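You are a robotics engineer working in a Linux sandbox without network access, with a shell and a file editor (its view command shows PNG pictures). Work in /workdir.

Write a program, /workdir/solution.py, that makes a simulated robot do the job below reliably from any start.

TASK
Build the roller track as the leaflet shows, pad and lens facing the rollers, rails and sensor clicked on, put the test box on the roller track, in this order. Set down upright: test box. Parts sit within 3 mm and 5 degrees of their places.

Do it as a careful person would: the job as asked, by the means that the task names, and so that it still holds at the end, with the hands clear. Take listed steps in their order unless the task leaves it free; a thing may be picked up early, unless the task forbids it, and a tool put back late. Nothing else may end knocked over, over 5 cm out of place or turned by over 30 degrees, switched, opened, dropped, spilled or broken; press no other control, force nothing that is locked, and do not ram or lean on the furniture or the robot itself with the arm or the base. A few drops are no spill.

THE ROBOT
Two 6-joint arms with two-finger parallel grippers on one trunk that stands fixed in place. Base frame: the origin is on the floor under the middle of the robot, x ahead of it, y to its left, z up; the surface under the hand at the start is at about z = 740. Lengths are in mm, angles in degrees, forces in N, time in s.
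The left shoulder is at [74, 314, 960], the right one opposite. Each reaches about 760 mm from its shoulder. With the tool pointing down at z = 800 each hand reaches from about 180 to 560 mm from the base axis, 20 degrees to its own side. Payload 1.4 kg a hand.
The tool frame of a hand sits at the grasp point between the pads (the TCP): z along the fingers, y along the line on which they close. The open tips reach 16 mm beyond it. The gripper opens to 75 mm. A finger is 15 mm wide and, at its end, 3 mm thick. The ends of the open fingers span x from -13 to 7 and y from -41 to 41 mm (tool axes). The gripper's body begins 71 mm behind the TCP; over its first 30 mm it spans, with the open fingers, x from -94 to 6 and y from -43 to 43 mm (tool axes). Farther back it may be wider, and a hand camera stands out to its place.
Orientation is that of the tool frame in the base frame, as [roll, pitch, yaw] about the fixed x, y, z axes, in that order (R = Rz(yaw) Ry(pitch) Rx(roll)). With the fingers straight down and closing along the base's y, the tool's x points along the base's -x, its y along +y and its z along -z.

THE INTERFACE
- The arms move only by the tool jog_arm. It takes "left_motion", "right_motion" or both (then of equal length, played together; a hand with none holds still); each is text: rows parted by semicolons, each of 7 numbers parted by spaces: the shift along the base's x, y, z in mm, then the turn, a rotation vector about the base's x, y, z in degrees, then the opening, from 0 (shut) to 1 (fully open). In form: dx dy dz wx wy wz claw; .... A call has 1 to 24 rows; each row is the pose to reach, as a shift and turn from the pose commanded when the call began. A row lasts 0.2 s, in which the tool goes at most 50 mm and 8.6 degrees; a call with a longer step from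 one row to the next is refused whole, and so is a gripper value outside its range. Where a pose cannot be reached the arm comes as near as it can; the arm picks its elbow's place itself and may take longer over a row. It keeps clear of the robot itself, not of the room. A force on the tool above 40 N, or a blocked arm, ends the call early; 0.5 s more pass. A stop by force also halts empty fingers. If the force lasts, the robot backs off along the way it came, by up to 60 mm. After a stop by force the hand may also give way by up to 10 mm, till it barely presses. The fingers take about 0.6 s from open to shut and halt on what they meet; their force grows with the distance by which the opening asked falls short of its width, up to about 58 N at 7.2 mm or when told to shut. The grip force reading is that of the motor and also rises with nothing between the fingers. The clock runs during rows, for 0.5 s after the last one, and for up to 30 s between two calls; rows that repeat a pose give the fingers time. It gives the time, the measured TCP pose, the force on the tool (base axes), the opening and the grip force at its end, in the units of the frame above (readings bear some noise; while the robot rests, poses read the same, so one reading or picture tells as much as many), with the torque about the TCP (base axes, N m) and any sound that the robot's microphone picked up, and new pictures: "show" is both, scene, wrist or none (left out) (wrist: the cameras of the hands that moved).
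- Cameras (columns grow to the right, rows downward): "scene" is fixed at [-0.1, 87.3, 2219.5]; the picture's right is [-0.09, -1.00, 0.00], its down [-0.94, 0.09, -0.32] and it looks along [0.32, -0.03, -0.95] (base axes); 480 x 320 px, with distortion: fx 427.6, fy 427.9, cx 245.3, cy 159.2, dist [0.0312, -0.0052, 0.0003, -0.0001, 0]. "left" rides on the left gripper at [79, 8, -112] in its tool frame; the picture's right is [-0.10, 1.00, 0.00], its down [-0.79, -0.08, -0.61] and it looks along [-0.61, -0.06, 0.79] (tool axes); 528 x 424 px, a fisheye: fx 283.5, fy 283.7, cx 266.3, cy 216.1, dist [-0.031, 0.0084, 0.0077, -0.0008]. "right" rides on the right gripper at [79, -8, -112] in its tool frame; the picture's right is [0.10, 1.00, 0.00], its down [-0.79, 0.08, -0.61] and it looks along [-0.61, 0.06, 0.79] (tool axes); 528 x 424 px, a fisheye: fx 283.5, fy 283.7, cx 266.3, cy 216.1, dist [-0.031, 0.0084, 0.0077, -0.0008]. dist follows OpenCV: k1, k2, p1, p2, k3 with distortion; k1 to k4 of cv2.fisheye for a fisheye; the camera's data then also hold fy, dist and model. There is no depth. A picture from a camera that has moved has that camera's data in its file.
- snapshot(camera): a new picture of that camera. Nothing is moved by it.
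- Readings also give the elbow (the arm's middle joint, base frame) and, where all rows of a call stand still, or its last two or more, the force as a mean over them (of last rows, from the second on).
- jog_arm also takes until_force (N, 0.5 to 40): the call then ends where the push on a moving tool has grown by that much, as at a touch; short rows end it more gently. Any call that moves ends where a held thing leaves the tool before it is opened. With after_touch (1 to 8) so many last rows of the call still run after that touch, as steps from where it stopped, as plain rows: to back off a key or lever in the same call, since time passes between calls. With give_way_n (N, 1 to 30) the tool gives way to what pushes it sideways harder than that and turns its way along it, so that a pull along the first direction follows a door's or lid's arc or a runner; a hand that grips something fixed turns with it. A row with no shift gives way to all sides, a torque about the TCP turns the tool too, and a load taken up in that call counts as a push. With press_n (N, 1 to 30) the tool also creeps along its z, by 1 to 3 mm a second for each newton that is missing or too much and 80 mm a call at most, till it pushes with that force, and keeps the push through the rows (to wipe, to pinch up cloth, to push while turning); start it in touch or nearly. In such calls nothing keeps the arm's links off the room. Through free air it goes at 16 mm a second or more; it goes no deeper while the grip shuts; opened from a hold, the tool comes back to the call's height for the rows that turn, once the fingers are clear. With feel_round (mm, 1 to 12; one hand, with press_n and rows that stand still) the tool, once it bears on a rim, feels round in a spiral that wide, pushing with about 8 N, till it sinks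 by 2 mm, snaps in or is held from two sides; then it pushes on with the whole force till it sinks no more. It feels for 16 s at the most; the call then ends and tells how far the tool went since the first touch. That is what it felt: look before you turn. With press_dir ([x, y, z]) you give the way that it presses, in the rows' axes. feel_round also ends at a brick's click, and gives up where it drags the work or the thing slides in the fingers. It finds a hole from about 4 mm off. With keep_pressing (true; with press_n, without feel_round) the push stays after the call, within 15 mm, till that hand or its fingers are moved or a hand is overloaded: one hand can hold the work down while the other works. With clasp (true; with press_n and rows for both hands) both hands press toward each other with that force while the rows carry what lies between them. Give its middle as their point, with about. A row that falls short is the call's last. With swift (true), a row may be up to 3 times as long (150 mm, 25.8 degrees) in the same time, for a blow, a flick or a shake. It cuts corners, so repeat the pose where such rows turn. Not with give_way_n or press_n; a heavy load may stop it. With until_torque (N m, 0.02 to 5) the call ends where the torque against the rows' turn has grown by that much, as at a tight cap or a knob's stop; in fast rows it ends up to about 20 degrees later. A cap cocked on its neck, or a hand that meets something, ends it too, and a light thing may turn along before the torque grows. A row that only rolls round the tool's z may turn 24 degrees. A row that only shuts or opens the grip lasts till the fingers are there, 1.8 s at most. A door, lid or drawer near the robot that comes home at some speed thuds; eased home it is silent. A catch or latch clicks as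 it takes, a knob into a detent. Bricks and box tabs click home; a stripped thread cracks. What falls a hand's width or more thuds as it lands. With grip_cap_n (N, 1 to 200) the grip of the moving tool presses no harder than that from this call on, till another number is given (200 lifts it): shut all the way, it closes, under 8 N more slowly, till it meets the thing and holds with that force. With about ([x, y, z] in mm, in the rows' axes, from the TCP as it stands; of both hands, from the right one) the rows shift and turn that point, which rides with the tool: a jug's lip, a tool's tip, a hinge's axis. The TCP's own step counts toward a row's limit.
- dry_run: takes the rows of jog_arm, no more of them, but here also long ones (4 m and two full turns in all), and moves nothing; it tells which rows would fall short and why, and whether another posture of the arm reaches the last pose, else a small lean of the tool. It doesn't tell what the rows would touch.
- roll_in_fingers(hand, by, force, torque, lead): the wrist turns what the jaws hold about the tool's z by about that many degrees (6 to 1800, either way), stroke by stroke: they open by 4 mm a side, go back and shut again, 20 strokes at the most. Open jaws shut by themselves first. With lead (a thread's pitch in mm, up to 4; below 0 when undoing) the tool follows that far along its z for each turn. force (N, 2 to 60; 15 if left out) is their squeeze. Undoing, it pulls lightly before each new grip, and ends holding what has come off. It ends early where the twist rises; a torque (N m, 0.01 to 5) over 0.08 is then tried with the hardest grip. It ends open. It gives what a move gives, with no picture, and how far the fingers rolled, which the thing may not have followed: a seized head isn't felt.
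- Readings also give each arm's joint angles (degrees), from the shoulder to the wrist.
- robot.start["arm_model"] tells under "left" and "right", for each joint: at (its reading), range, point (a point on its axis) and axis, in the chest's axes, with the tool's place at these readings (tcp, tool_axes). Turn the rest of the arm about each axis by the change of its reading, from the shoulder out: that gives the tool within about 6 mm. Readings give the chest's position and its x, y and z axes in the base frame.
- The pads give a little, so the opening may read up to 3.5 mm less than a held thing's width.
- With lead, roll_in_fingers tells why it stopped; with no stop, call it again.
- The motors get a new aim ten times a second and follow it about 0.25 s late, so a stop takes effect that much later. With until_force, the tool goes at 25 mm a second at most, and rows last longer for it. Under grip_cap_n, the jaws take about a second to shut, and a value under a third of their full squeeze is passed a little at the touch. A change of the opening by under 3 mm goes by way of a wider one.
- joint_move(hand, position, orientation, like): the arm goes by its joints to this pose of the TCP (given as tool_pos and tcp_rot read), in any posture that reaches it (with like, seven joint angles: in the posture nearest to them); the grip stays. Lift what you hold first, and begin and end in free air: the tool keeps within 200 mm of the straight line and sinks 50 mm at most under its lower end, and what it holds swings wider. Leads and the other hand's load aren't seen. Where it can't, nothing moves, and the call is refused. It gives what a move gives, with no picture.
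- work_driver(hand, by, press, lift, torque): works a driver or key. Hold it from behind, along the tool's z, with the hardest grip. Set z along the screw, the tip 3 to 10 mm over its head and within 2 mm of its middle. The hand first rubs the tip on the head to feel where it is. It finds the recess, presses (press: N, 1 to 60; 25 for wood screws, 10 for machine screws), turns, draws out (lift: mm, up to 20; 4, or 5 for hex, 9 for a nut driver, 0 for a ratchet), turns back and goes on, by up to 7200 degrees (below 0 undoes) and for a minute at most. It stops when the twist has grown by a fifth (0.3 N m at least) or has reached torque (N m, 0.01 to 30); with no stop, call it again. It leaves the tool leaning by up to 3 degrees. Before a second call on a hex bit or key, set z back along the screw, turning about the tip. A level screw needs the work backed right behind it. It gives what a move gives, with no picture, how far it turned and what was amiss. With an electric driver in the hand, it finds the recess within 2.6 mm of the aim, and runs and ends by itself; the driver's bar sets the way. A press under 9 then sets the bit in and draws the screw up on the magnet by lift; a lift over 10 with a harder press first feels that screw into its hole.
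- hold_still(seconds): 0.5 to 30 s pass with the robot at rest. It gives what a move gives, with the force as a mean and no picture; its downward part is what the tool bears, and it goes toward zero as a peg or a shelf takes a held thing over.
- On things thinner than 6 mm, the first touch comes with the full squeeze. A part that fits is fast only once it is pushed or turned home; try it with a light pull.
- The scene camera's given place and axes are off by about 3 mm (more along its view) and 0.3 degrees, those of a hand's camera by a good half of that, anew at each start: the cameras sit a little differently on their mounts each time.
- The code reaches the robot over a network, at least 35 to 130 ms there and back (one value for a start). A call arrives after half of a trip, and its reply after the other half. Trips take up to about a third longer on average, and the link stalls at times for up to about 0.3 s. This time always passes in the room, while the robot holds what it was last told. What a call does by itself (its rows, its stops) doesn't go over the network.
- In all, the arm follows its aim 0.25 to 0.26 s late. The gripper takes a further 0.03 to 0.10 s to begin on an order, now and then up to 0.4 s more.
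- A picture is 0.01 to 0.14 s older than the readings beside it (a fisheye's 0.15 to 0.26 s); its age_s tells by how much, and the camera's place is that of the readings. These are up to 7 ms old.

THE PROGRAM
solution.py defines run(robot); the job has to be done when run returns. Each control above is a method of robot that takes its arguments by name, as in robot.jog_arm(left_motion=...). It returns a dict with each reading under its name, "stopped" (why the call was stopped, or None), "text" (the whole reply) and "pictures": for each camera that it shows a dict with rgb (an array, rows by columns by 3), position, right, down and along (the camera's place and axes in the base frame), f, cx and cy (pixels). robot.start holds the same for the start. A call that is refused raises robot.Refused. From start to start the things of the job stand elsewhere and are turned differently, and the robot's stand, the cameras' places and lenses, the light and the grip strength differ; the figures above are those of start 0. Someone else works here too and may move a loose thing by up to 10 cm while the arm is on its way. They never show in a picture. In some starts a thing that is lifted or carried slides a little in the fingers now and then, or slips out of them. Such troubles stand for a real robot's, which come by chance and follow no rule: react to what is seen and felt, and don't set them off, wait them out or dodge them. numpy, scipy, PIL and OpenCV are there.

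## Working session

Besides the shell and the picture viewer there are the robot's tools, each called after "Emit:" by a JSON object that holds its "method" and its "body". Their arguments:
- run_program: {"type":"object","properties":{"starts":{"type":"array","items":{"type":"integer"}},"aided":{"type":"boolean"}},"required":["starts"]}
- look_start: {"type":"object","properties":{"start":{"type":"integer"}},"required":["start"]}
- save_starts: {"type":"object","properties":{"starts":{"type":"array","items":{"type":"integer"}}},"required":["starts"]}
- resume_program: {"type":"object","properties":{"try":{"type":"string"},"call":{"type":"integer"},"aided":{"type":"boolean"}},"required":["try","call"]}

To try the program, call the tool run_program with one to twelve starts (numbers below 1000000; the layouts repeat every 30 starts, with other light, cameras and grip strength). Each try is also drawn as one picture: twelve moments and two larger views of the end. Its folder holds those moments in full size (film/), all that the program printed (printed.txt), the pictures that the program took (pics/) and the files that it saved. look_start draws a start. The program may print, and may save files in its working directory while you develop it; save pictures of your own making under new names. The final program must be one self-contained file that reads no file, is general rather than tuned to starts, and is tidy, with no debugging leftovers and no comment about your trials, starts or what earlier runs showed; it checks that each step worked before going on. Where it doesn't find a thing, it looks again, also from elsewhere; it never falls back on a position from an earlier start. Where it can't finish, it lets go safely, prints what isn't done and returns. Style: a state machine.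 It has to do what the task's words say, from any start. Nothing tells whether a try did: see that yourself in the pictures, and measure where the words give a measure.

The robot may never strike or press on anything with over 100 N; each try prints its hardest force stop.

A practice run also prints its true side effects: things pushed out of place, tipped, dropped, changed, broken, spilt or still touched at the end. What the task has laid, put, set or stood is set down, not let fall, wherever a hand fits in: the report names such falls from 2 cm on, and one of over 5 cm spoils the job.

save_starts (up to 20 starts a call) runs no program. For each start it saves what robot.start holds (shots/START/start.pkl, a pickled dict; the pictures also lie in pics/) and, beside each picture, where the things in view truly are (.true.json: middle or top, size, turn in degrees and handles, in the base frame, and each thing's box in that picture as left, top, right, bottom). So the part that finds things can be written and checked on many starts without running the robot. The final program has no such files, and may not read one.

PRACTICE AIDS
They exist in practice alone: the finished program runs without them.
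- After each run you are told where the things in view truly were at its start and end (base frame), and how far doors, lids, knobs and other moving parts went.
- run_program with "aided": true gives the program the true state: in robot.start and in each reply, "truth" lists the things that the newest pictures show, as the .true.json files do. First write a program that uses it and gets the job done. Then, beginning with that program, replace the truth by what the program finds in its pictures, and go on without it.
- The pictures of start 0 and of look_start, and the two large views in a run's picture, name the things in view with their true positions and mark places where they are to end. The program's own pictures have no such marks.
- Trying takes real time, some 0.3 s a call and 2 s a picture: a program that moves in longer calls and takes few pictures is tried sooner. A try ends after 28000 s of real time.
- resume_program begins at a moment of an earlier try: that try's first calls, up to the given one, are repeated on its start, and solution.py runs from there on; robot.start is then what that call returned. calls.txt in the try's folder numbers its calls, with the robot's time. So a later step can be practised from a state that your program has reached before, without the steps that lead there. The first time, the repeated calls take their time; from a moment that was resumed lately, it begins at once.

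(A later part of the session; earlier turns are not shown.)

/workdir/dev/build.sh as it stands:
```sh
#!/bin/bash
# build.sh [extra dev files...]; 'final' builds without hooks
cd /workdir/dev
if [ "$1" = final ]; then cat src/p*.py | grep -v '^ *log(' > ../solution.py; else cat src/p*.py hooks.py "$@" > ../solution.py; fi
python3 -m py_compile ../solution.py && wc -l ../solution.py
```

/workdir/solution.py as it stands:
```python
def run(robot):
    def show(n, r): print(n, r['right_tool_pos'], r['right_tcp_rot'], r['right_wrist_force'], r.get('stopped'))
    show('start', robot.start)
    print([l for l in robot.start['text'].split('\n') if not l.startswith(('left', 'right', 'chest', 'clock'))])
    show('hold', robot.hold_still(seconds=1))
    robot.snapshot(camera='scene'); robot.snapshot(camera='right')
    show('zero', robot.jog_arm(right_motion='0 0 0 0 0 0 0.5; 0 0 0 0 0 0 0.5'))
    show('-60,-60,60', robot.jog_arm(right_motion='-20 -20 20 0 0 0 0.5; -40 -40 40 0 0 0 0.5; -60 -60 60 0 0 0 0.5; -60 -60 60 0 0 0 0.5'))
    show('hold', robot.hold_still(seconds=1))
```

View /tmp/m.png

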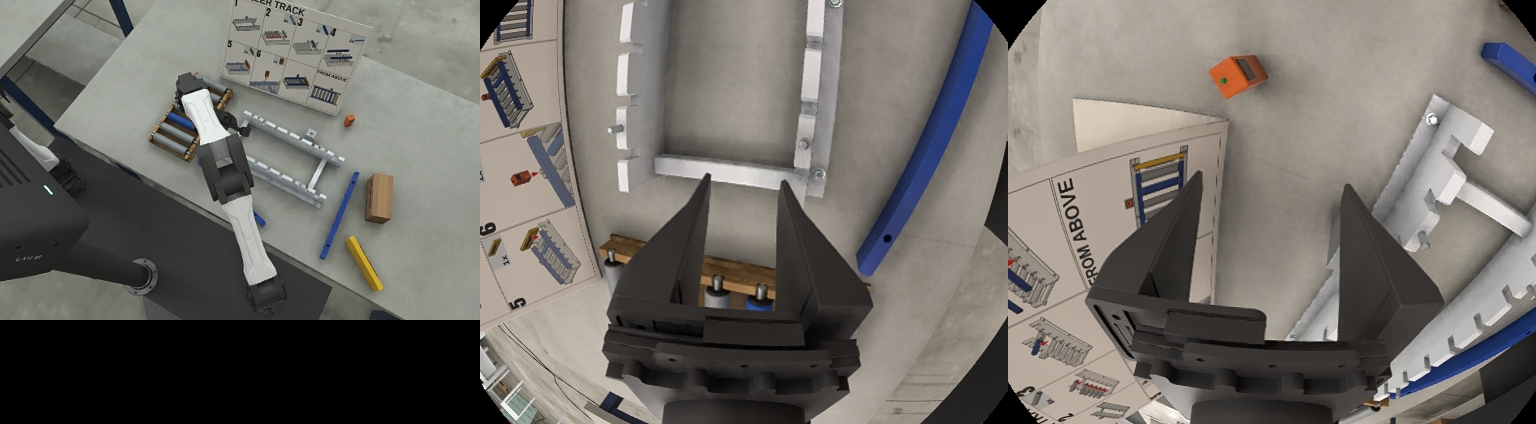

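```bash
cd /workdir/dev && ./build.sh final && cmp ../solution.py keep/solution_043.py && echo restored; wc -l src/*; ls
```

```text
2520 ../solution.py
restored
   201 src/p1_geometry.py
   305 src/p2_models.py
   193 src/p3_vision.py
   190 src/p4_arm.py
   574 src/p5_planner.py
   312 src/p6_survey.py
   269 src/p7_worker.py
   491 src/p8_job.py
  2535 total
aided.py
all.pkl
askew.py
base0.py
build.sh
carry.py
dbg1.py
drop.py
drytest.py
e.py
e1.py
e2.py
e3.py
e4.py
e5.py
e6.py
ed.py
fitall.py
fitframe.py
flip.py
frame.pkl
hooks.py
keep
kin.py
kin0.py
leaf.pkl
lg.sh
lint.py
load.py
m.py
old_p7_job.py
only.py
part.sh
pp.py
q.py
rails.py
show.py
slip.py
src
st.sh
t.py
t1.py
t10.py
t2.py
t3.py
t4.py
t5.py
t6.py
t7.py
t8.py
t9.py
tb.py
tdrops.py
tend.py
tf3.py
tfall.py
tfall2.py
tfeet.py
tfirst.py
tfront.py
tgrey.py
thand.py
tlast.py
tlie.py
topple.py
tplan.py
troller.py
truthsite.py
tryfix.py
tset.py
tsurvey.py
ty.py
view.py
vis.py
x1.py
```

```bash
cd /workdir/dev && cat src/p4*
```

```text
# ---------------------------------------------------------------------------------------------
# The arms
# ---------------------------------------------------------------------------------------------

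JOINT_STIFFNESS = np.array([80, 80, 80, 10, 10, 10]) * 1000 * (np.pi / 180) ** 2   # N mm per degree, per degree
JOINT_FRICTION = np.array([0.17, 0.38, 0.22, 0.25, 0.22, 0.2])     # by so much a joint stops short of its aim
USUAL_BEND = np.array([0, 0.5, 1.0, 1.0, 0, 0])                    # by so much it truly lies beyond its reading


class Sightings:
    """Learns from camera fixes how the true tool pose differs from its reading (a Gaussian process)."""

    def __init__(self, hand):
        self.hand, self.places, self.errors, self.weights = hand, [], [], []

    def place(self, T):
        q = joints_of(self.hand, posture_of(self.hand, T))
        map_error = np.eye(6)
        map_error[:3, 3:] = np.cross(np.eye(3), T[:3, 3] - (450, 0, TABLE)).T * np.pi / 180
        return q, joint_jacobian(self.hand, q), map_error * [6, 6, 2, 0.1, 0.1, 0.5]

    @staticmethod
    def covariance(a, b):
        apart = ((a[0] - b[0]) ** 2).sum() / 2
        return (a[1] @ b[1].T * (1.0 + 0.25 * np.exp(-apart / 45 ** 2)) + a[2] @ b[2].T
                + np.diag([0.5] * 3 + [0.02] * 3) * np.exp(-apart / 12 ** 2))

    def error(self, read):
        here = self.place(read)
        return here[1] @ USUAL_BEND + sum(self.covariance(here, p) @ w for p, w in zip(self.places, self.weights))

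    def add(self, read, true):
        """The newest fix holds exactly; it replaces those that were made close by."""
        here = self.place(read)
        kept = [i for i, p in enumerate(self.places) if norm(p[0] - here[0]) > 12][-20:]
        self.places = [self.places[i] for i in kept] + [here]
        self.errors = [self.errors[i] for i in kept] + [difference(read, true) - here[1] @ USUAL_BEND]
        K = np.block([[self.covariance(a, b) for b in self.places] for a in self.places])
        noise = np.r_[([2.0] * 3 + [0.1] * 3) * len(kept), [1e-6] * 6]
        self.weights = np.linalg.solve(K + np.diag(noise), np.concatenate(self.errors)).reshape(-1, 6)


def eased(count):
    """Fractions of a way that start and end gently."""
    speed = np.minimum(np.minimum(np.arange(count), np.arange(count)[::-1]) + 0.6, 2)
    return np.cumsum(speed) / speed.sum()


def cut_up(start, aims):
    """The aims, with more poses in between wherever a step is too long for one row."""
    rows = []
    for a, b in zip([start, *aims], aims):
        way = difference(a, b)
        count = int(max(norm(way[:3]) / 49, norm(way[3:]) / 8.5)) + 1
        rows += list(displaced(a, np.outer(np.arange(1, count + 1) / count, way)))
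    return np.array(rows)


class Arm:
    """read is the pose that the motors report, aim the one last commanded, true() the best guess."""

    def __init__(self, robot, hand, sightings):
        self.robot, self.hand, self.mount = robot, hand, MOUNT[hand]
        self.sightings, self.calibrated, self.clicked, self.sag = sightings, False, False, np.zeros(6)
        self.grey = View(robot.start['pictures'][hand]).grey
        self.note(robot.start)
        self.aim, self.claw, self.parked = self.read, min(self.opening / FULL_OPENING, 1), False

    def note(self, reply):
        angles = reply[f'{self.hand}_tcp_rot']
        self.read = pose(reply[f'{self.hand}_tool_pos'], Rotation.from_euler('xyz', angles, degrees=True).as_matrix())
        self.opening = reply[f'{self.hand}_grip_width']
        return self.listen(reply)

    def listen(self, reply):
        """A part snaps as it clicks on, and pops as it comes off again."""
        for line in reply['text'].split('\n'):
            if line.startswith('heard') and ('snap' in line or 'pop' in line):
                self.clicked = line.rfind('snap') > line.rfind('pop')
        return reply

    def true(self):
        return displaced(self.read, self.sightings.error(self.read))

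    def ray(self):
        return self.true()[:3, :3] @ GAZE

    def reading_for(self, T):
        read = T
        for _ in range(3):
            read = displaced(T, -self.sightings.error(read))
        return read

    def rows(self, aims):
        return '; '.join(' '.join(f'{value:.3f}' for value in (*row, self.claw)) for row in difference(self.aim, aims))

    def aim_here(self, reply):
        """Makes the present reading the commanded pose, unless a stop has done so already."""
        here = self.read
        if 'the commanded pose is now the measured one' not in reply['text']:
            self.note(self.robot.joint_move(hand=self.hand, position=list(reply[f'{self.hand}_tool_pos']),
                                            orientation=list(reply[f'{self.hand}_tcp_rot']),
                                            like=list(reply[f'{self.hand}_joint angles'])))
        self.aim = here

    def play(self, aims, **options):
        """Commands the poses one after the other."""
        aims = cut_up(self.aim, aims)
        for first in range(0, len(aims), 24):
            part = aims[first:first + 24]
            reply = self.note(self.robot.jog_arm(**{f'{self.hand}_motion': self.rows(part)}, **options))
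            self.aim, self.parked = part[-1], False
            if reply['stopped'] or 'short by' in reply['text']:
                self.aim_here(reply)
                if reply['stopped'] or not close(self.read, aims[-1], 15, 5):
                    raise Trouble(f'the {self.hand} arm stopped: {reply["stopped"] or "out of reach"}')

    def aim_at(self, aim, step=25.0, **options):
        way = difference(self.aim, aim)
        count = int(max(norm(way[:3]) / step, norm(way[3:]) / 5) + 0.7) + 1
        self.play(displaced(self.aim, eased(count)[:, None] * way), **options)

    def joints(self, T):
        return joints_of(self.hand, posture_of(self.hand, T))

    def aim_for(self, T, friction=1.0):
        """The aim at which the tool comes to rest at a true pose."""
        goal = self.joints(self.reading_for(T))
        beyond = friction * JOINT_FRICTION * np.tanh((goal - self.joints(self.read)) / 0.3)
        return tool_at(self.hand, within_limits(goal + self.sag + beyond))

    def move(self, T, step=25.0):
        """A straight move through free air to a true pose; what is left over teaches how the arm sags."""
        self.aim_at(self.aim_for(T), step)
        left_over = self.joints(self.reading_for(T)) - self.joints(self.read)
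        if np.abs(left_over).max() < 2:
            self.sag = np.clip(self.sag + 0.2 * np.clip(left_over, -1, 1), -0.8, 0.8)

    def follow(self, way, pace=1.0):
        """Plays way(fractions), a path of aims, in as few rows as the pace allows."""
        for count in range(2, 200):
            aims = np.concatenate([self.aim[None], way(eased(count))])
            steps = difference(aims[:-1], aims[1:])
            if norm(steps[:, :3]).max() < 48 * pace and norm(steps[:, 3:]).max() < 8.4 * pace:
                break
        self.play(aims[1:])

    def loaded(self, aim, force):
        """The aim at which the soft joints add a push straight down."""
        q = self.joints(aim)
        return tool_at(self.hand, within_limits(q - force * joint_jacobian(self.hand, q)[2] / JOINT_STIFFNESS))

    def set_opening(self, opening, **options):
        self.claw = float(np.clip(opening / FULL_OPENING, 0, 1))
        self.play(self.aim[None], **options)

    def reaches(self, T):
        """Whether the controller would let the tool go straight to a true pose."""
        return 'short' not in self.robot.dry_run(**{f'{self.hand}_motion': self.rows(self.aim_for(T)[None])})['text']

    def calibrate(self, view):
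        """Finds from the fingers' edges how the camera sits on its mount."""
        shape, M = finger_shape(self.opening), inv(self.mount)
        starts = search(view, shape, M, np.eye(4), grid(span(4, 1), span(4, 1), span(3, 1.5), [0], [0], [0]))
        fit = best_fit(view, shape, starts, M, np.eye(4), (1.2, 1.2, 1.0, 0.12, 0.12, 0.12))
        if fit.good(0.6):
            self.mount, self.calibrated = inv(fit.M), True

    def come_to_rest(self):
        for _ in range(4):
            before = self.read
            self.note(self.robot.hold_still(seconds=0.5))
            if close(before, self.read, 0.8, 0.2):
                break

    def look(self):
        self.come_to_rest()
        view = View(self.listen(self.robot.snapshot(camera=self.hand))['pictures'][self.hand], self.grey)
        if not self.calibrated:
            self.calibrate(view)
        view.cover_gripper(self.mount, self.opening)
        view.T = self.true() @ self.mount
        return view

    def anchor(self, view, T):
        """Takes T as the true pose of the camera in this view."""
        view.T = T
        self.sightings.add(self.read, T @ inv(self.mount))
```

```bash
cd /workdir/dev && cat src/p5*
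```

```text
# ---------------------------------------------------------------------------------------------
# The map and the planner
# ---------------------------------------------------------------------------------------------

TABLE_SOLIDS = [((400, 0, TABLE - 200), (900, 1200, 200), 0)]
ROBOT_SOLIDS = [((40, 0, 835), (109, 423, 20), 0), ((-20, 0, 900), (121, 141, 400), 0)]    # less the map's error
LEAFLET_SOLIDS = [((0, 160, -40), (212, 162, 41), 0)]
LOOK_HEIGHT = 75.0


class Thing:
    """A part at pose T. seat is its pose in the frame once it is built in.

    sure tells whether it is known how it faces; fallen, that it may have come to rest anyhow near T.
    """

    def __init__(self, kind, T, seat=None):
        self.kind, self.T, self.seat = kind, T, seat
        self.sure, self.fallen, self.misses, self.shifts = not kind.front, False, 0, 0

    def doubt(self):
        if self.kind.falls:
            self.sure, self.fallen = False, True


class Obstacles:
    """Rounded boxes, each with the distance that one would like to keep from it."""

    def __init__(self, members):
        solids = [(T @ pose(middle), half, radius, wish)
                  for T, group, wish in members for middle, half, radius in group]
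        back, self.half, self.radius, self.wish = (np.array(column) for column in zip(*solids))
        self.back = inv(back)

    def distances(self, points, radii, only=slice(None)):
        """For points (... x n x 3) with radii: the least distance from each solid."""
        back = self.back[only]
        local = (points @ back[:, :3, :3].reshape(-1, 3).T).reshape(points.shape[:-1] + (-1, 3)) + back[:, :3, 3]
        out = np.abs(local) - self.half[only]
        gap = np.sqrt((np.maximum(out, 0) ** 2).sum(-1)) + np.minimum(out.max(-1), 0)
        return (gap - np.reshape(radii, (-1, 1))).min(-2) - self.radius[only]

    def cost(self, points, radii):
        """For each set of balls: infinite if they touch, else rising as they come closer than wished."""
        flock = points.reshape(-1, 3)
        middle = (flock.min(0) + flock.max(0)) / 2
        near = self.distances(middle[None], norm(flock - middle).max() + 60) < 0
        gaps = self.distances(points, radii, near)
        lack = np.maximum(1 - gaps / self.wish[near], 0)
        return np.where(gaps.min(-1) < 0.8, np.inf, 40 * (lack ** 2).sum(-1))


BODY = Obstacles([(np.eye(4), ROBOT_SOLIDS, 1)])
BODY_MARGIN = 17.0      # the controller does not let the gripper be aimed much nearer to the body than this


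def part_balls(kind):
    """Balls that roughly fill a part."""
    radius = min(kind.half.min(), 14)
    middles = grid(*(np.linspace(radius - h, h - radius, int((h - radius) / 10 + 0.99) + 1) for h in kind.half))
    return np.c_[middles, np.full(len(middles), radius + 2)]


def robot_balls(hand, tools, balls):
    """The balls that ride on the tool and those of the arm, for a stack of tool poses."""
    middles, radii = arm_balls(hand, posture_of(hand, tools))
    return np.concatenate([carry(tools, balls[:, :3]), middles], 1), np.r_[balls[:, 3], radii]


def arm_solids(hand, tool, opening):
    middles, radii = robot_balls(hand, tool[None], gripper_balls(round(opening)))
    return [(middle, (0, 0, 0), radius) for middle, radius in zip(middles[0], radii)]


class Site:
    """Where everything stands, how each arm errs, and the tool poses at which a hand has had trouble.

    waiting holds the solids of an arm that stands still while the other works close by.
    dropped are the kinds of part that have slipped out, and may no longer be upright.
    """

    def __init__(self):
        self.frame = self.cradle = self.leaflet = None
        self.sightings = {hand: Sightings(hand) for hand in SIDE}
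        self.things, self.waiting, self.dropped, self.shunned = [], [], set(), {hand: [] for hand in SIDE}

    def obstacles(self, without=None, wary=0):
        members = [(np.eye(4), TABLE_SOLIDS, 3), (np.eye(4), ROBOT_SOLIDS, 50), (self.leaflet, LEAFLET_SOLIDS, 35),
                   (self.frame, FRAME_SOLIDS, 6), (self.cradle, CRADLE_SOLIDS, 5), (np.eye(4), self.waiting, 30)]
        members += [(thing.T, thing.kind.solids, 5 if thing.kind.round or thing.seat is not None else 18)
                    for thing in self.things if thing is not without]
        return Obstacles([(T, solids, wish + wary) for T, solids, wish in members if T is not None])

    def aversion(self, hand, tools):
        """The cost of tool poses that are like those at which the hand has had trouble."""
        def likeness(T):
            apart, turned = norm(tools[:, :3, 3] - T[:3, 3]), 3 - (tools * T)[:, :3, :3].sum((1, 2))
            return np.exp(-(apart / 30) ** 2 - turned / 0.06)

        return 40 * sum(map(likeness, self.shunned[hand]))

    def work_area(self):
        """The middle and the reach of the table's top around the frame."""
        return self.frame[:2, 3] + (50, 0), np.array([290, 620])

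    def bears(self, points):
        """Whether all the points (... x n x 3) are well within the table's edges."""
        middle, reach = self.work_area()
        return (np.abs(points[..., :2] - middle) < reach - 15).all((-1, -2))

    def missing(self):
        return [kind for kind, count in STOCK.items() for _ in range(count - sum(t.kind is kind for t in self.things))]

    def slots(self, holder):
        height = AXLE_HEIGHT if holder is self.frame else CRADLE_AXLE_HEIGHT
        return [holder @ pose((x, 0, height)) for x in SLOT_X]

    def taken(self, T):
        return any(norm(thing.T[:3, 3] - T[:3, 3]) < 12 for thing in self.things)

    def rests_in(self, holder, thing):
        return (thing.kind.round and holder is not None
                and any(norm(thing.T[:3, 3] - T[:3, 3]) < 8 for T in self.slots(holder)))

    def model(self, holder, without=None):
        """The shape of the frame or the cradle with what is in it, and the things that it includes."""
        inside = [thing for thing in self.things if thing is not without
                  and (self.rests_in(holder, thing) or holder is self.frame and thing.seat is not None)]
        members = [(thing.kind.shape, carry(inv(holder), thing.T[:3, 3])) for thing in inside]
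        return Shape.union([(FRAME if holder is self.frame else CRADLE, np.zeros(3))] + members), inside

    def over_frame(self, thing, margin=0):
        x, y, _ = carry(inv(self.frame), thing.T[:3, 3])
        return abs(x - 15) < 185 + margin and abs(y - 12) < 103 + margin

    def on_table(self, thing):
        return not thing.kind.round and thing.T[2, 3] < TABLE + thing.kind.half[2] + 15

    def built_up_to(self, kind):
        """A copy of the map as it will be when the turn of a kind of part comes."""
        site, steps = copy.copy(self), leaflet_steps()
        earlier = dict(steps[:[step[0] for step in steps].index(kind)])
        site.things = ([thing for thing in self.things if thing.kind not in earlier]
                       + [Thing(sort, self.frame @ seat, seat) for sort, seats in earlier.items() for seat in seats])
        return site

    def in_the_way(self, thing):
        """Whether a loose part reaches in between the frame's plates."""
        x, y, _ = carry(inv(self.frame) @ thing.T, thing.kind.skin).T
        between = (x > -145) & (x < 174) & (np.abs(y) < 66)
        return thing.seat is None and not self.rests_in(self.frame, thing) and between.any()

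    def filled(self, seat):
        return any(thing.seat is not None and np.allclose(thing.seat, seat) for thing in self.things)

    def open_step(self):
        """The first step that is not done: its kind of part and its empty seats."""
        for kind, seats in leaflet_steps():
            empty = [seat for seat in seats if not self.filled(seat)]
            if empty:
                return kind, empty
        return None, []

    def spots(self, thing):
        """Poses at which a part can be put by, each with a cost for the lack of room there."""
        if thing.kind.round:
            return [(T, 0) for holder in (self.frame, self.cradle) for T in self.slots(holder) if not self.taken(T)]
        balls, obstacles = part_balls(thing.kind), self.obstacles(without=thing)
        places, spots = self.work_area()[0] + grid(range(-250, 101, 50), span(450, 50)), []
        for yaw in range(0, 360 // len(thing.kind.turns), 30):
            T = np.array([flat(x, y, yaw, TABLE + thing.kind.half[2]) for x, y in places])
            room = obstacles.distances(carry(T, balls[:, :3]), balls[:, 3], slice(1, None)).min(1)
            x, y, _ = carry(inv(self.frame), T[:, :3, 3]).T
            good = self.bears(carry(T, balls[:, :3])) & (room > 22) & ((np.abs(x) > 190) | (np.abs(y) > 90))
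            spots += [(spot, max(0, 60 - r) / 5) for spot, r in zip(T[good], room[good])]
        return spots


def blindness(kind, grasp):
    """The cost of a grasp in which the hand camera looks at the part end on, or has the fingers before its eye."""
    if kind.eye is None:
        return 0
    x, _, z = carry(inv(grasp), [kind.eye, np.multiply(kind.eye, (-1, -1, 1))]).T
    clear = ((x > 22) & (x < 79 + 0.02 * (z + 112)) & (z > -70)).any()
    return 12 * (not clear) + max(0, kind.half[2] + 40 - carry(grasp, CAMERA_PLACE)[2])


def grasps_of(kind, grips, leans):
    """Tool poses in the part's axes, with the width between the fingers and a cost for each."""
    tools, widths, costs = [], [], []
    itself, thin = Obstacles([(np.eye(4), kind.solids, 1)]), np.eye(3)[kind.half[:2].argmin()]
    for axis, point, width, cost in grips:
        closing, body = np.eye(3)[axis], gripper_balls(opening_for(kind, width))
        body, ahead = body[body[:, 2] < -45], (0, 0, -1) if axis < 2 else -np.sign(point) * thin
        for y in (closing, -closing):
            for lean in leans:
                z = rot(lean * closing) @ ahead
                G = pose(point, np.c_[np.cross(y, z), y, z])
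                crowding = 0.5 * max(0, 14 - itself.distances(carry(G, body[:, :3]), body[:, 3]).min()) ** 2
                if crowding < 50:
                    tools.append(G)
                    widths.append(width)
                    costs.append(cost + crowding + (blindness(kind, G) if axis < 2 else 0))
    return np.array(tools), np.array(widths), np.array(costs)


def opening_for(kind, width):
    return min(width + 2 * kind.gap, FULL_OPENING)


def lying_grips(kind):
    """Grips on a part that lies on its side: the sensor is taken by its sides, the others by top and bottom."""
    axes, depth = np.eye(3), np.maximum(19 - kind.half, kind.half - 14)
    if kind is SENSOR:
        return [(1 - up, side * depth[up] * axes[up] + (0, 0, 12), 2 * kind.half[1 - up], 0)
                for up in (0, 1) for side in (1, -1)]
    up = kind.half[:2].argmin()
    return [(2, side * depth[up] * axes[up] + along * axes[1 - up], 2 * kind.half[2], (along / 28) ** 2)
            for side in (1, -1) for along in span(kind.half.max() - 15, 50)]


GRASPS = {kind: grasps_of(kind, kind.grips, span(75, 3.75 if kind is SENSOR else 7.5)) for kind in STOCK}
LYING_GRASPS = {kind: grasps_of(kind, lying_grips(kind), span(135 if kind is SENSOR else 60, 7.5))
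                for kind in STOCK if kind.falls}


def grasps_at(kind, T):
    """The grasps that suit a part that is upright, lies on its side or is upside down."""
    tools, widths, costs = GRASPS[kind]
    return LYING_GRASPS[kind] if abs(T[2, 2]) < 0.7 else (turn(x=180 * (T[2, 2] < 0)) @ tools, widths, costs)


def slants_of(kind):
    """A loose part tips and turns into fingers that close askew: the (tilt, yaw, cost) that it allows."""
    tilts = [0] if kind.round else span(44 if kind is RAIL else 22, 11)
    yaws = span(28, 14) if kind is SENSOR else [0]
    return [(tilt, yaw, np.hypot(tilt, 0.7 * yaw) ** 1.5 / 3.7) for tilt in tilts for yaw in yaws]


def cants_of(kind):
    """A rail can be started on its pins a little canted, and pressed home afterwards."""
    return [(0, 0, 0)] + [(tilt, 0, 40 + tilt ** 2) for tilt in span(16, 4) if tilt and kind is RAIL]


def backed(T, distance):
    """A tool pose drawn back the way that open fingers leave a part: upward, square to their closing line."""
    y = T[..., :3, 1]
    way = (0, 0, 1) - y * y[..., 2:]
    return pose(T[..., :3, 3] + distance * way / np.maximum(norm(way), 1e-6)[..., None], T[..., :3, :3])


def strain(hand, tools):
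    """The cost of working near the ends of the joints, at these tool poses and above them."""
    u = posture_of(hand, tools)
    room = np.minimum(joint_room(hand, u), joint_room(hand, u + [0, 0, 0.7 * LOOK_HEIGHT, 0, 0, 0]) + 4)
    return np.where(room < -2.5, np.inf, np.maximum(25 - room, 0) ** 2 / 40 + 12 * np.maximum(4 - room, 0))


class Stance:
    """All the ways in which one hand can hold a part at one pose, with their costs.

    Reach is reckoned for all at once; the room for the gripper and the arm's error only when a grasp is asked about.
    """

    def __init__(self, site, hand, thing, T, obstacles, slants=((0, 0, 0),), grasps=None):
        self.hand, self.kind, self.T, self.obstacles = hand, thing.kind, T, obstacles
        self.sightings, self.grasps = site.sightings[hand], grasps or GRASPS[thing.kind]
        self.caution = 0.4 + 0.15 * len(site.shunned[hand]) ** 2
        rolls = [turn(y=angle) for angle in (span(40, 8) if thing.kind.round else [0])]
        alike = T @ np.array([flip @ roll for flip in thing.kind.turns for roll in rolls])
        square = (alike[:, None] @ self.grasps[0]).reshape(-1, 4, 4)
        hinge, up = np.cross(square[:, :3, 1], (0, 0, 1)), np.tile((0, 0, 1), (len(square), 1))
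        tools = np.concatenate([displaced(square, np.c_[abs(tilt) / 6 * up, tilt * hinge + yaw * up])
                                for tilt, yaw, _ in slants])
        lean = np.degrees(np.arccos(np.clip(-tools[:, 2, 2], -1, 1)))
        cost = (strain(hand, tools) + site.aversion(hand, tools) + (lean / 13) ** 2
                + np.repeat([slant[2] for slant in slants], len(square)))
        cost[np.abs(tools[:, 2, 1]) > 0.8] = np.inf
        self.tools, self.cost = tools.reshape(-1, len(self.grasps[0]), 4, 4), cost.reshape(-1, len(self.grasps[0]))
        self.checked = np.zeros(self.cost.shape, bool)

    def tool(self, g):
        return self.tools[self.cost[:, g].argmin(), g]

    def screened(self, tool):
        """Whether something stands between the hand camera and the top of the part."""
        line = np.linspace(raised(self.T, self.kind.half[2])[:3, 3], carry(tool, CAMERA_PLACE), 20)
        return self.obstacles.distances(line[1:], 0).min() < 1

    def firm(self, g):
        """Whether the cheapest way with grasp g was checked for room; if not, it is now."""
        t = self.cost[:, g].argmin()
        if self.checked[t, g]:
            return True
        balls = gripper_balls(opening_for(self.kind, self.grasps[1][g]))
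        way = np.array([backed(self.tools[t, g], distance) for distance in (0, 15, 40)])
        self.cost[t, g] += self.obstacles.cost(*robot_balls(self.hand, way, balls)).max()
        if self.cost[t, g] < np.inf:
            aims = displaced(way, -self.sightings.error(way[0]))
            planned, aimed = strain(self.hand, np.array([way[0], aims[0]]))
            lack = max(0, BODY_MARGIN - BODY.distances(carry(aims, balls[:, :3]), balls[:, 3]).min())
            self.cost[t, g] += max(0, min(aimed, 150) - planned) + 25 * self.screened(way[2]) + self.caution * lack ** 2
        self.checked[t, g] = True
        return False


def facing_like(kind, T, like):
    """Of the poses that a part looks the same in, the one that is turned least from another."""
    return max((T @ flip for flip in kind.turns), key=lambda option: option[:3, 0] @ like[:3, 0])


class Move:
    """One pick and place. It ends in a seat, or at a place from which the next move goes on."""

    def __init__(self, thing, start, end, seat):
        self.thing, self.hand, self.start, self.end, self.seat = thing, start.hand, start, end, seat
        self.grasp = self.width = self.opening = self.pick = self.place = self.rest = None

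    def in_the_air(self):
        return self.rest[2, 3] > TABLE + 150

    def totals(self):
        return self.start.cost.min(0) + self.end.cost.min(0) + self.end.grasps[2]

    def bound(self):
        return self.totals().min()

    def settle(self, limit):
        """Chooses the grasp and gives its cost, or infinity if that is not below the limit.

        grasp is the tool in the axes of the held part, pick the tool in those of the part as it lies now.
        place is the pose of the part while it is still held at the end, rest its pose once it is let go.
        """
        while True:
            totals = self.totals()
            g = totals.argmin()
            if totals[g] >= limit:
                return np.inf
            if self.start.firm(g) and self.end.firm(g):
                break
        self.grasp, self.width = self.end.grasps[0][g], self.end.grasps[1][g]
        self.opening = opening_for(self.thing.kind, self.width)
        self.pick, place = inv(self.thing.T) @ self.start.tool(g), self.end.tool(g) @ inv(self.grasp)
        self.rest, feet = facing_like(self.thing.kind, self.end.T, place), self.thing.kind.feet
        self.place = pose((carry(self.rest, feet) - carry(place, feet)).mean(0)) @ place
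        return totals[g]


def cheapest(chains, limit=1000.0):
    """Of chains (extra cost, moves) the first move of the cheapest, and the chain's cost."""
    best = None
    bounds = [extra + sum(move.bound() for move in moves) for extra, moves in chains]
    for i in np.argsort(bounds):
        if bounds[i] >= limit:
            break
        total, moves = chains[i]
        for k, move in enumerate(moves):
            total += move.settle(limit - total - sum(later.bound() for later in moves[k + 1:]))
            if total >= limit:
                break
        else:
            best, limit = moves[0], total
    return best, limit


REGRASP_COST = 30.0
RISK = 250.0    # the cost from which a grip on a toppled part is not tried
HANDY = np.array([330, 0, TABLE])


def plan_move(site, things, seat=None):
    """The next move that brings one of the things to the seat, or None. Without a seat it is put by at a free spot."""
    direct, stances, aside = [], {}, seat is None
    if aside:
        seat = dict(leaflet_steps())[things[0].kind][0]
    for thing in things:
        obstacles = site.obstacles(without=thing)
        starts = [Stance(site, hand, thing, thing.T, obstacles, slants_of(thing.kind)) for hand in SIDE]
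        ends = [Stance(site, hand, thing, site.frame @ seat, obstacles, cants_of(thing.kind)) for hand in SIDE]
        stances[thing] = starts, ends
        direct += [(8.0 * thing.misses, [Move(thing, start, end, seat)]) for start, end in zip(starts, ends)]
    best, limit = cheapest([] if aside else direct)
    if limit < REGRASP_COST:
        return best
    thing = min(things, key=lambda t: min(start.cost.min() for start in stances[t][0]) + 8.0 * t.misses)
    starts, ends = stances[thing]
    chains = []
    for T, crowding in site.spots(thing):
        there = [Stance(site, hand, thing, T, starts[0].obstacles) for hand in SIDE]
        crowding += REGRASP_COST + (norm(T[:3, 3] - thing.T[:3, 3]) + norm(T[:2, 3] - site.frame[:2, 3])) / 200
        chains += [(crowding, [Move(thing, starts[i], there[i], None), Move(thing, there[j], ends[j], seat)])
                   for i in (0, 1) for j in (0, 1)]
    return cheapest(chains, limit)[0] or best


def pickings(site, thing, T, obstacles, slants=((0, 0, 0),)):
    """For each hand, a move that only grips a part at pose T."""
    stances = [Stance(site, hand, thing, T, obstacles, slants, grasps_at(thing.kind, T)) for hand in SIDE]
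    return [Move(thing, stance, stance, None) for stance in stances]


def picking_cost(site, thing):
    moves = pickings(site, thing, thing.T, site.obstacles(without=thing), slants_of(thing.kind))
    return cheapest([(0, [move]) for move in moves])[1] / 2


def gets_hemmed_in(site, thing):
    """Whether a part beside the frame is much harder to pick up once the track is built that far."""
    if not site.on_table(thing) or norm(thing.T[:2, 3] - site.frame[:2, 3]) > 260:
        return False
    later = picking_cost(site.built_up_to(thing.kind), thing)
    log('   hemmed', thing.kind.name, round(later), later > 30 and round(picking_cost(site, thing)))
    return later > 30 and later > picking_cost(site, thing) + 15


def plan_ending(site, move, held, seat=None):
    """The move as it can end with the part as it is now held: in the seat, else at a free spot. Or None."""
    thing, grasps = move.thing, (inv(held)[None], np.array([move.width]), np.zeros(1))
    obstacles = site.obstacles(without=thing)

    def ending(T, seat, *slants):
        end = Stance(site, move.hand, thing, T, obstacles, *slants, grasps=grasps)
        return [Move(thing, end, end, seat)]

    seated = seat is not None and cheapest([(0, ending(site.frame @ seat, seat, cants_of(thing.kind)))], 400)[0]
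    return seated or cheapest([(crowding + norm(T[:3, 3] - move.rest[:3, 3]) / 50, ending(T, None))
                               for T, crowding in site.spots(thing)])[0]


def plan_taking(site, thing, T, giver, tool, opening, limit=1000.0):
    """The move by which the other hand takes a part that the giver's tool holds at pose T, and its cost."""
    site = copy.copy(site)
    site.waiting = arm_solids(giver, tool, opening)
    stance = Stance(site, OTHER[giver], thing, T, site.obstacles(without=thing))
    return cheapest([(0, [Move(thing, stance, stance, None)])], limit)


def moves_from(site, thing, grasps, slants=((0, 0, 0),)):
    """A function that gives each hand's move of a part from where it is to a pose."""
    obstacles = site.obstacles(without=thing)
    starts = [Stance(site, hand, thing, thing.T, obstacles, slants, grasps) for hand in SIDE]
    return lambda T: [Move(thing, start, Stance(site, start.hand, thing, T, obstacles, grasps=grasps), None)
                      for start in starts]


def plan_standing(site, thing):
    """The move by which one hand stands the sensor up, or first lays it where there is more room for that."""
    moves_to, spots = moves_from(site, thing, LYING_GRASPS[SENSOR], slants_of(SENSOR)), site.spots(thing)
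    lie = raised(SENSOR.nearest_side(thing.T), -SENSOR.half[2])
    direct, _ = cheapest([(crowding, [move]) for T, crowding in spots for move in moves_to(T)], RISK / 2)
    return direct or cheapest([(crowding, [move, Move(thing, move.end, then.end, None)])
                               for T, crowding in spots for move, then in zip(moves_to(T @ lie), moves_to(T))], RISK)[0]


def plan_offering(site, thing):
    """The move that holds a toppled part out half upright, for the other hand to take."""
    moves_to, best, limit = moves_from(site, thing, LYING_GRASPS[thing.kind]), None, RISK
    half_way = pose(R=rot(rvec(thing.kind.nearest_side(thing.T)[:3, :3]) / 2))
    offers = [move for x, yaw in grid([300, 380], range(0, 360, 15))
              for move in moves_to(flat(x, 0, yaw, TABLE + 210) @ half_way)]
    for move in sorted(offers, key=Move.bound):
        cost = move.settle(limit)
        if cost < limit:
            tool = move.place @ move.grasp
            taking, more = plan_taking(site, thing, move.place, move.hand, tool, move.opening, limit - cost)
            if taking:
                best, limit = move, cost + more
    log('   righting', limit)
    return best


def plan_tipping(site, thing):
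    """The move that lets a part that is upside down tip onto its side, from just over the table."""
    kind, obstacles, chains = thing.kind, site.obstacles(without=thing), []
    moves_to = moves_from(site, thing, grasps_at(kind, turn(x=180)))
    spots = sorted(site.spots(thing), key=lambda spot: 30 * spot[1] + norm(spot[0][:3, 3] - HANDY))
    for (T, crowding), fall, lie in ((spot, *side) for spot in spots[:60] for side in zip(kind.falls, kind.lies[1:])):
        ground, lean = raised(T, -kind.half[2]), turn(*np.sign(fall) * 130)
        lean = raised(lean, 10 - carry(lean, kind.skin)[:, 2].min())
        pairs = product(moves_to(ground @ lean), pickings(site, thing, ground @ lie, obstacles))
        chains += [(3 * crowding, list(pair)) for pair in pairs]
    return cheapest(chains)[0]


def plan_dragging(site, thing):
    """The move by which shut fingertips draw a part to where it can be gripped, or at least has more room."""
    kind, obstacles, balls, chains = thing.kind, site.obstacles(without=thing), part_balls(thing.kind), []
    axis = np.abs(thing.T[2, :3]).argmax()
    top = np.eye(3)[axis] * np.sign(thing.T[2, axis]) * kind.half
    along, yaw, lean = grid(span(kind.half.max() - 30, 40), range(0, 360, 30), span(45, 15)).T[..., None]
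    tips = pose(carry(thing.T, top + along * kind.length), rot(yaw * (0, 0, 1)) @ rot(lean * (0, 1, 0)) @ DOWN)
    touches = inv(thing.T) @ tips @ inv(SHUT_TIPS), np.zeros(len(tips)), np.abs(along[:, 0]) / 8
    moves_to = moves_from(site, thing, touches)
    for yaw, distance in grid(range(0, 360, 30), [30, 60, 100, 150]):
        way = pose(np.outer(np.linspace(0, distance, 12), rot((0, 0, yaw))[0])) @ thing.T
        room = obstacles.distances(carry(way, balls[:, :3]), balls[:, 3], slice(1, None)).min(1)
        if room.min() > min(room[0], 3) - 2 and site.bears(carry(way[-1], balls[:, :3])):
            moves, hope = moves_to(way[-1]), min(room[-1], 50) - norm(way[-1, :3, 3] - HANDY) / 4
            pairs = product(moves, pickings(site, thing, way[-1], obstacles))
            chains += [(distance / 15, list(pair)) for pair in pairs]
            chains += [(RISK - hope, [move]) for move in moves]
    return cheapest(chains)[0]


def plan_rescue(site, thing):
    """The next move that helps a part that has toppled or leans back on its foot, or None."""
    up = thing.T[2, 2]
    return (up > 0.5 and plan_move(site, [thing]) or up < -0.5 and plan_tipping(site, thing)
            or abs(up) < 0.9 and (plan_standing if thing.kind is SENSOR else plan_offering)(site, thing)
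            or plan_dragging(site, thing))


def parking(hand, eye):
    """A pose beside the robot in which the arm hides the least of the table from a camera at eye."""
    side, table = SIDE[hand], grid(range(200, 700, 40), span(560, 40), [TABLE + 30])
    tools = tool_of(hand, grid(side * np.arange(75, 136, 15), [280], [206], [0], [0], [0]))
    middles, radii = robot_balls(hand, tools, gripper_balls(FULL_OPENING)[-12:])
    rays = (table - eye) / norm(table - eye)[:, None]
    hidden = (norm(np.cross((middles - eye)[:, :, None], rays)) < radii[:, None] + 15).any(1).sum(1)
    return tools[np.argmin(hidden + 2 * np.arange(len(tools)))]


def viewpoint(site, point, distance, hands=tuple(SIDE), unlike=(), length=(0, 0, 0), faces=()):
    """The hand and the tool pose from which a hand camera has a free view of a point.

    The view is steep, or slants onto one of the faces (outward normals). It differs from the rays in unlike,
    and has the length across the picture.
    """
    options, obstacles = [], site.obstacles(wary=30)
    wished = -np.array(faces or [(0, 0, 0)]) - (0, 0, 1.2)
    for hand, stretch in product(hands, (1, 1.3, 1.7)):
        toward = point - shoulder(hand)
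        azimuth, rolls = np.degrees(np.arctan2(toward[1], toward[0])), span(40 * bool(faces), 20)
        R = tool_of(hand, grid([azimuth], [0], [0], range(-30, 76, 15), rolls, span(100, 20)))[:, :3, :3]
        rays = R @ GAZE
        eyes = point - stretch * distance * rays
        tools = pose(eyes - R @ MOUNT[hand][:3, 3], R)
        u = posture_of(hand, tools)
        room, lines = joint_room(hand, u), np.linspace(point + np.outer((-1, 0, 1), length), eyes[:, None], 12, axis=2)
        costs = (60 * (stretch - (rays @ wished.T / norm(wished)).max(1))
                 + 20 * (BODY.distances(lines, 15).min(-1) < 0).sum(1)
                 + sum(30 * np.exp(-(norm(rays - ray) / 0.3) ** 2) for ray in unlike) + np.abs(R[..., 0] @ length) / 10
                 + np.maximum(20 - room, 0) ** 2 / 10 + np.abs(u[:, 5]) / 50 + site.aversion(hand, tools)
                 + np.maximum(200 - norm(eyes - shoulder(hand)), 0) / 4
                 + obstacles.cost(*robot_balls(hand, tools, gripper_balls(FULL_OPENING))))
        options += [(costs[i], hand, tools[i]) for i in np.flatnonzero((room > 3) & (costs < np.inf))]
    if not options:
        raise Trouble('there is no place to look from')
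    return min(options, key=lambda option: option[0])[1:]


def route(hand, start, end, balls, obstacles):
    """A path between two tool poses, as a function of the fraction: arched as much as it takes to stay clear."""
    u0, u1 = posture_of(hand, start), posture_of(hand, end)

    def joints(s, arch):
        bulge = np.sin(np.pi * s[:, None]).clip(0) ** 0.8 * [0, *arch, 0, 0, 0]
        return joints_of(hand, u0 + s[:, None] * (u1 - u0) + bulge)

    def rating(arch):
        q = joints(np.linspace(0, 1, 25), arch)
        room = obstacles.distances(*robot_balls(hand, tool_at(hand, within_limits(q)), balls))
        wished = np.minimum(np.maximum(obstacles.wish + 10, 22), np.minimum(room[0], room[-1]) - 2)
        return min((room - wished).min(), room_in(q[1:-1]).min() - 1, 0)

    ratings = {}
    for arch in sorted(map(tuple, grid([0, -50, 40, -110], [0, 25, 55, 100, 160])), key=norm):
        ratings[arch] = rating(arch)
        if ratings[arch] == 0:
            break
    arch = max(ratings, key=ratings.get)
    return lambda s: tool_at(hand, within_limits(joints(s, arch)))
```

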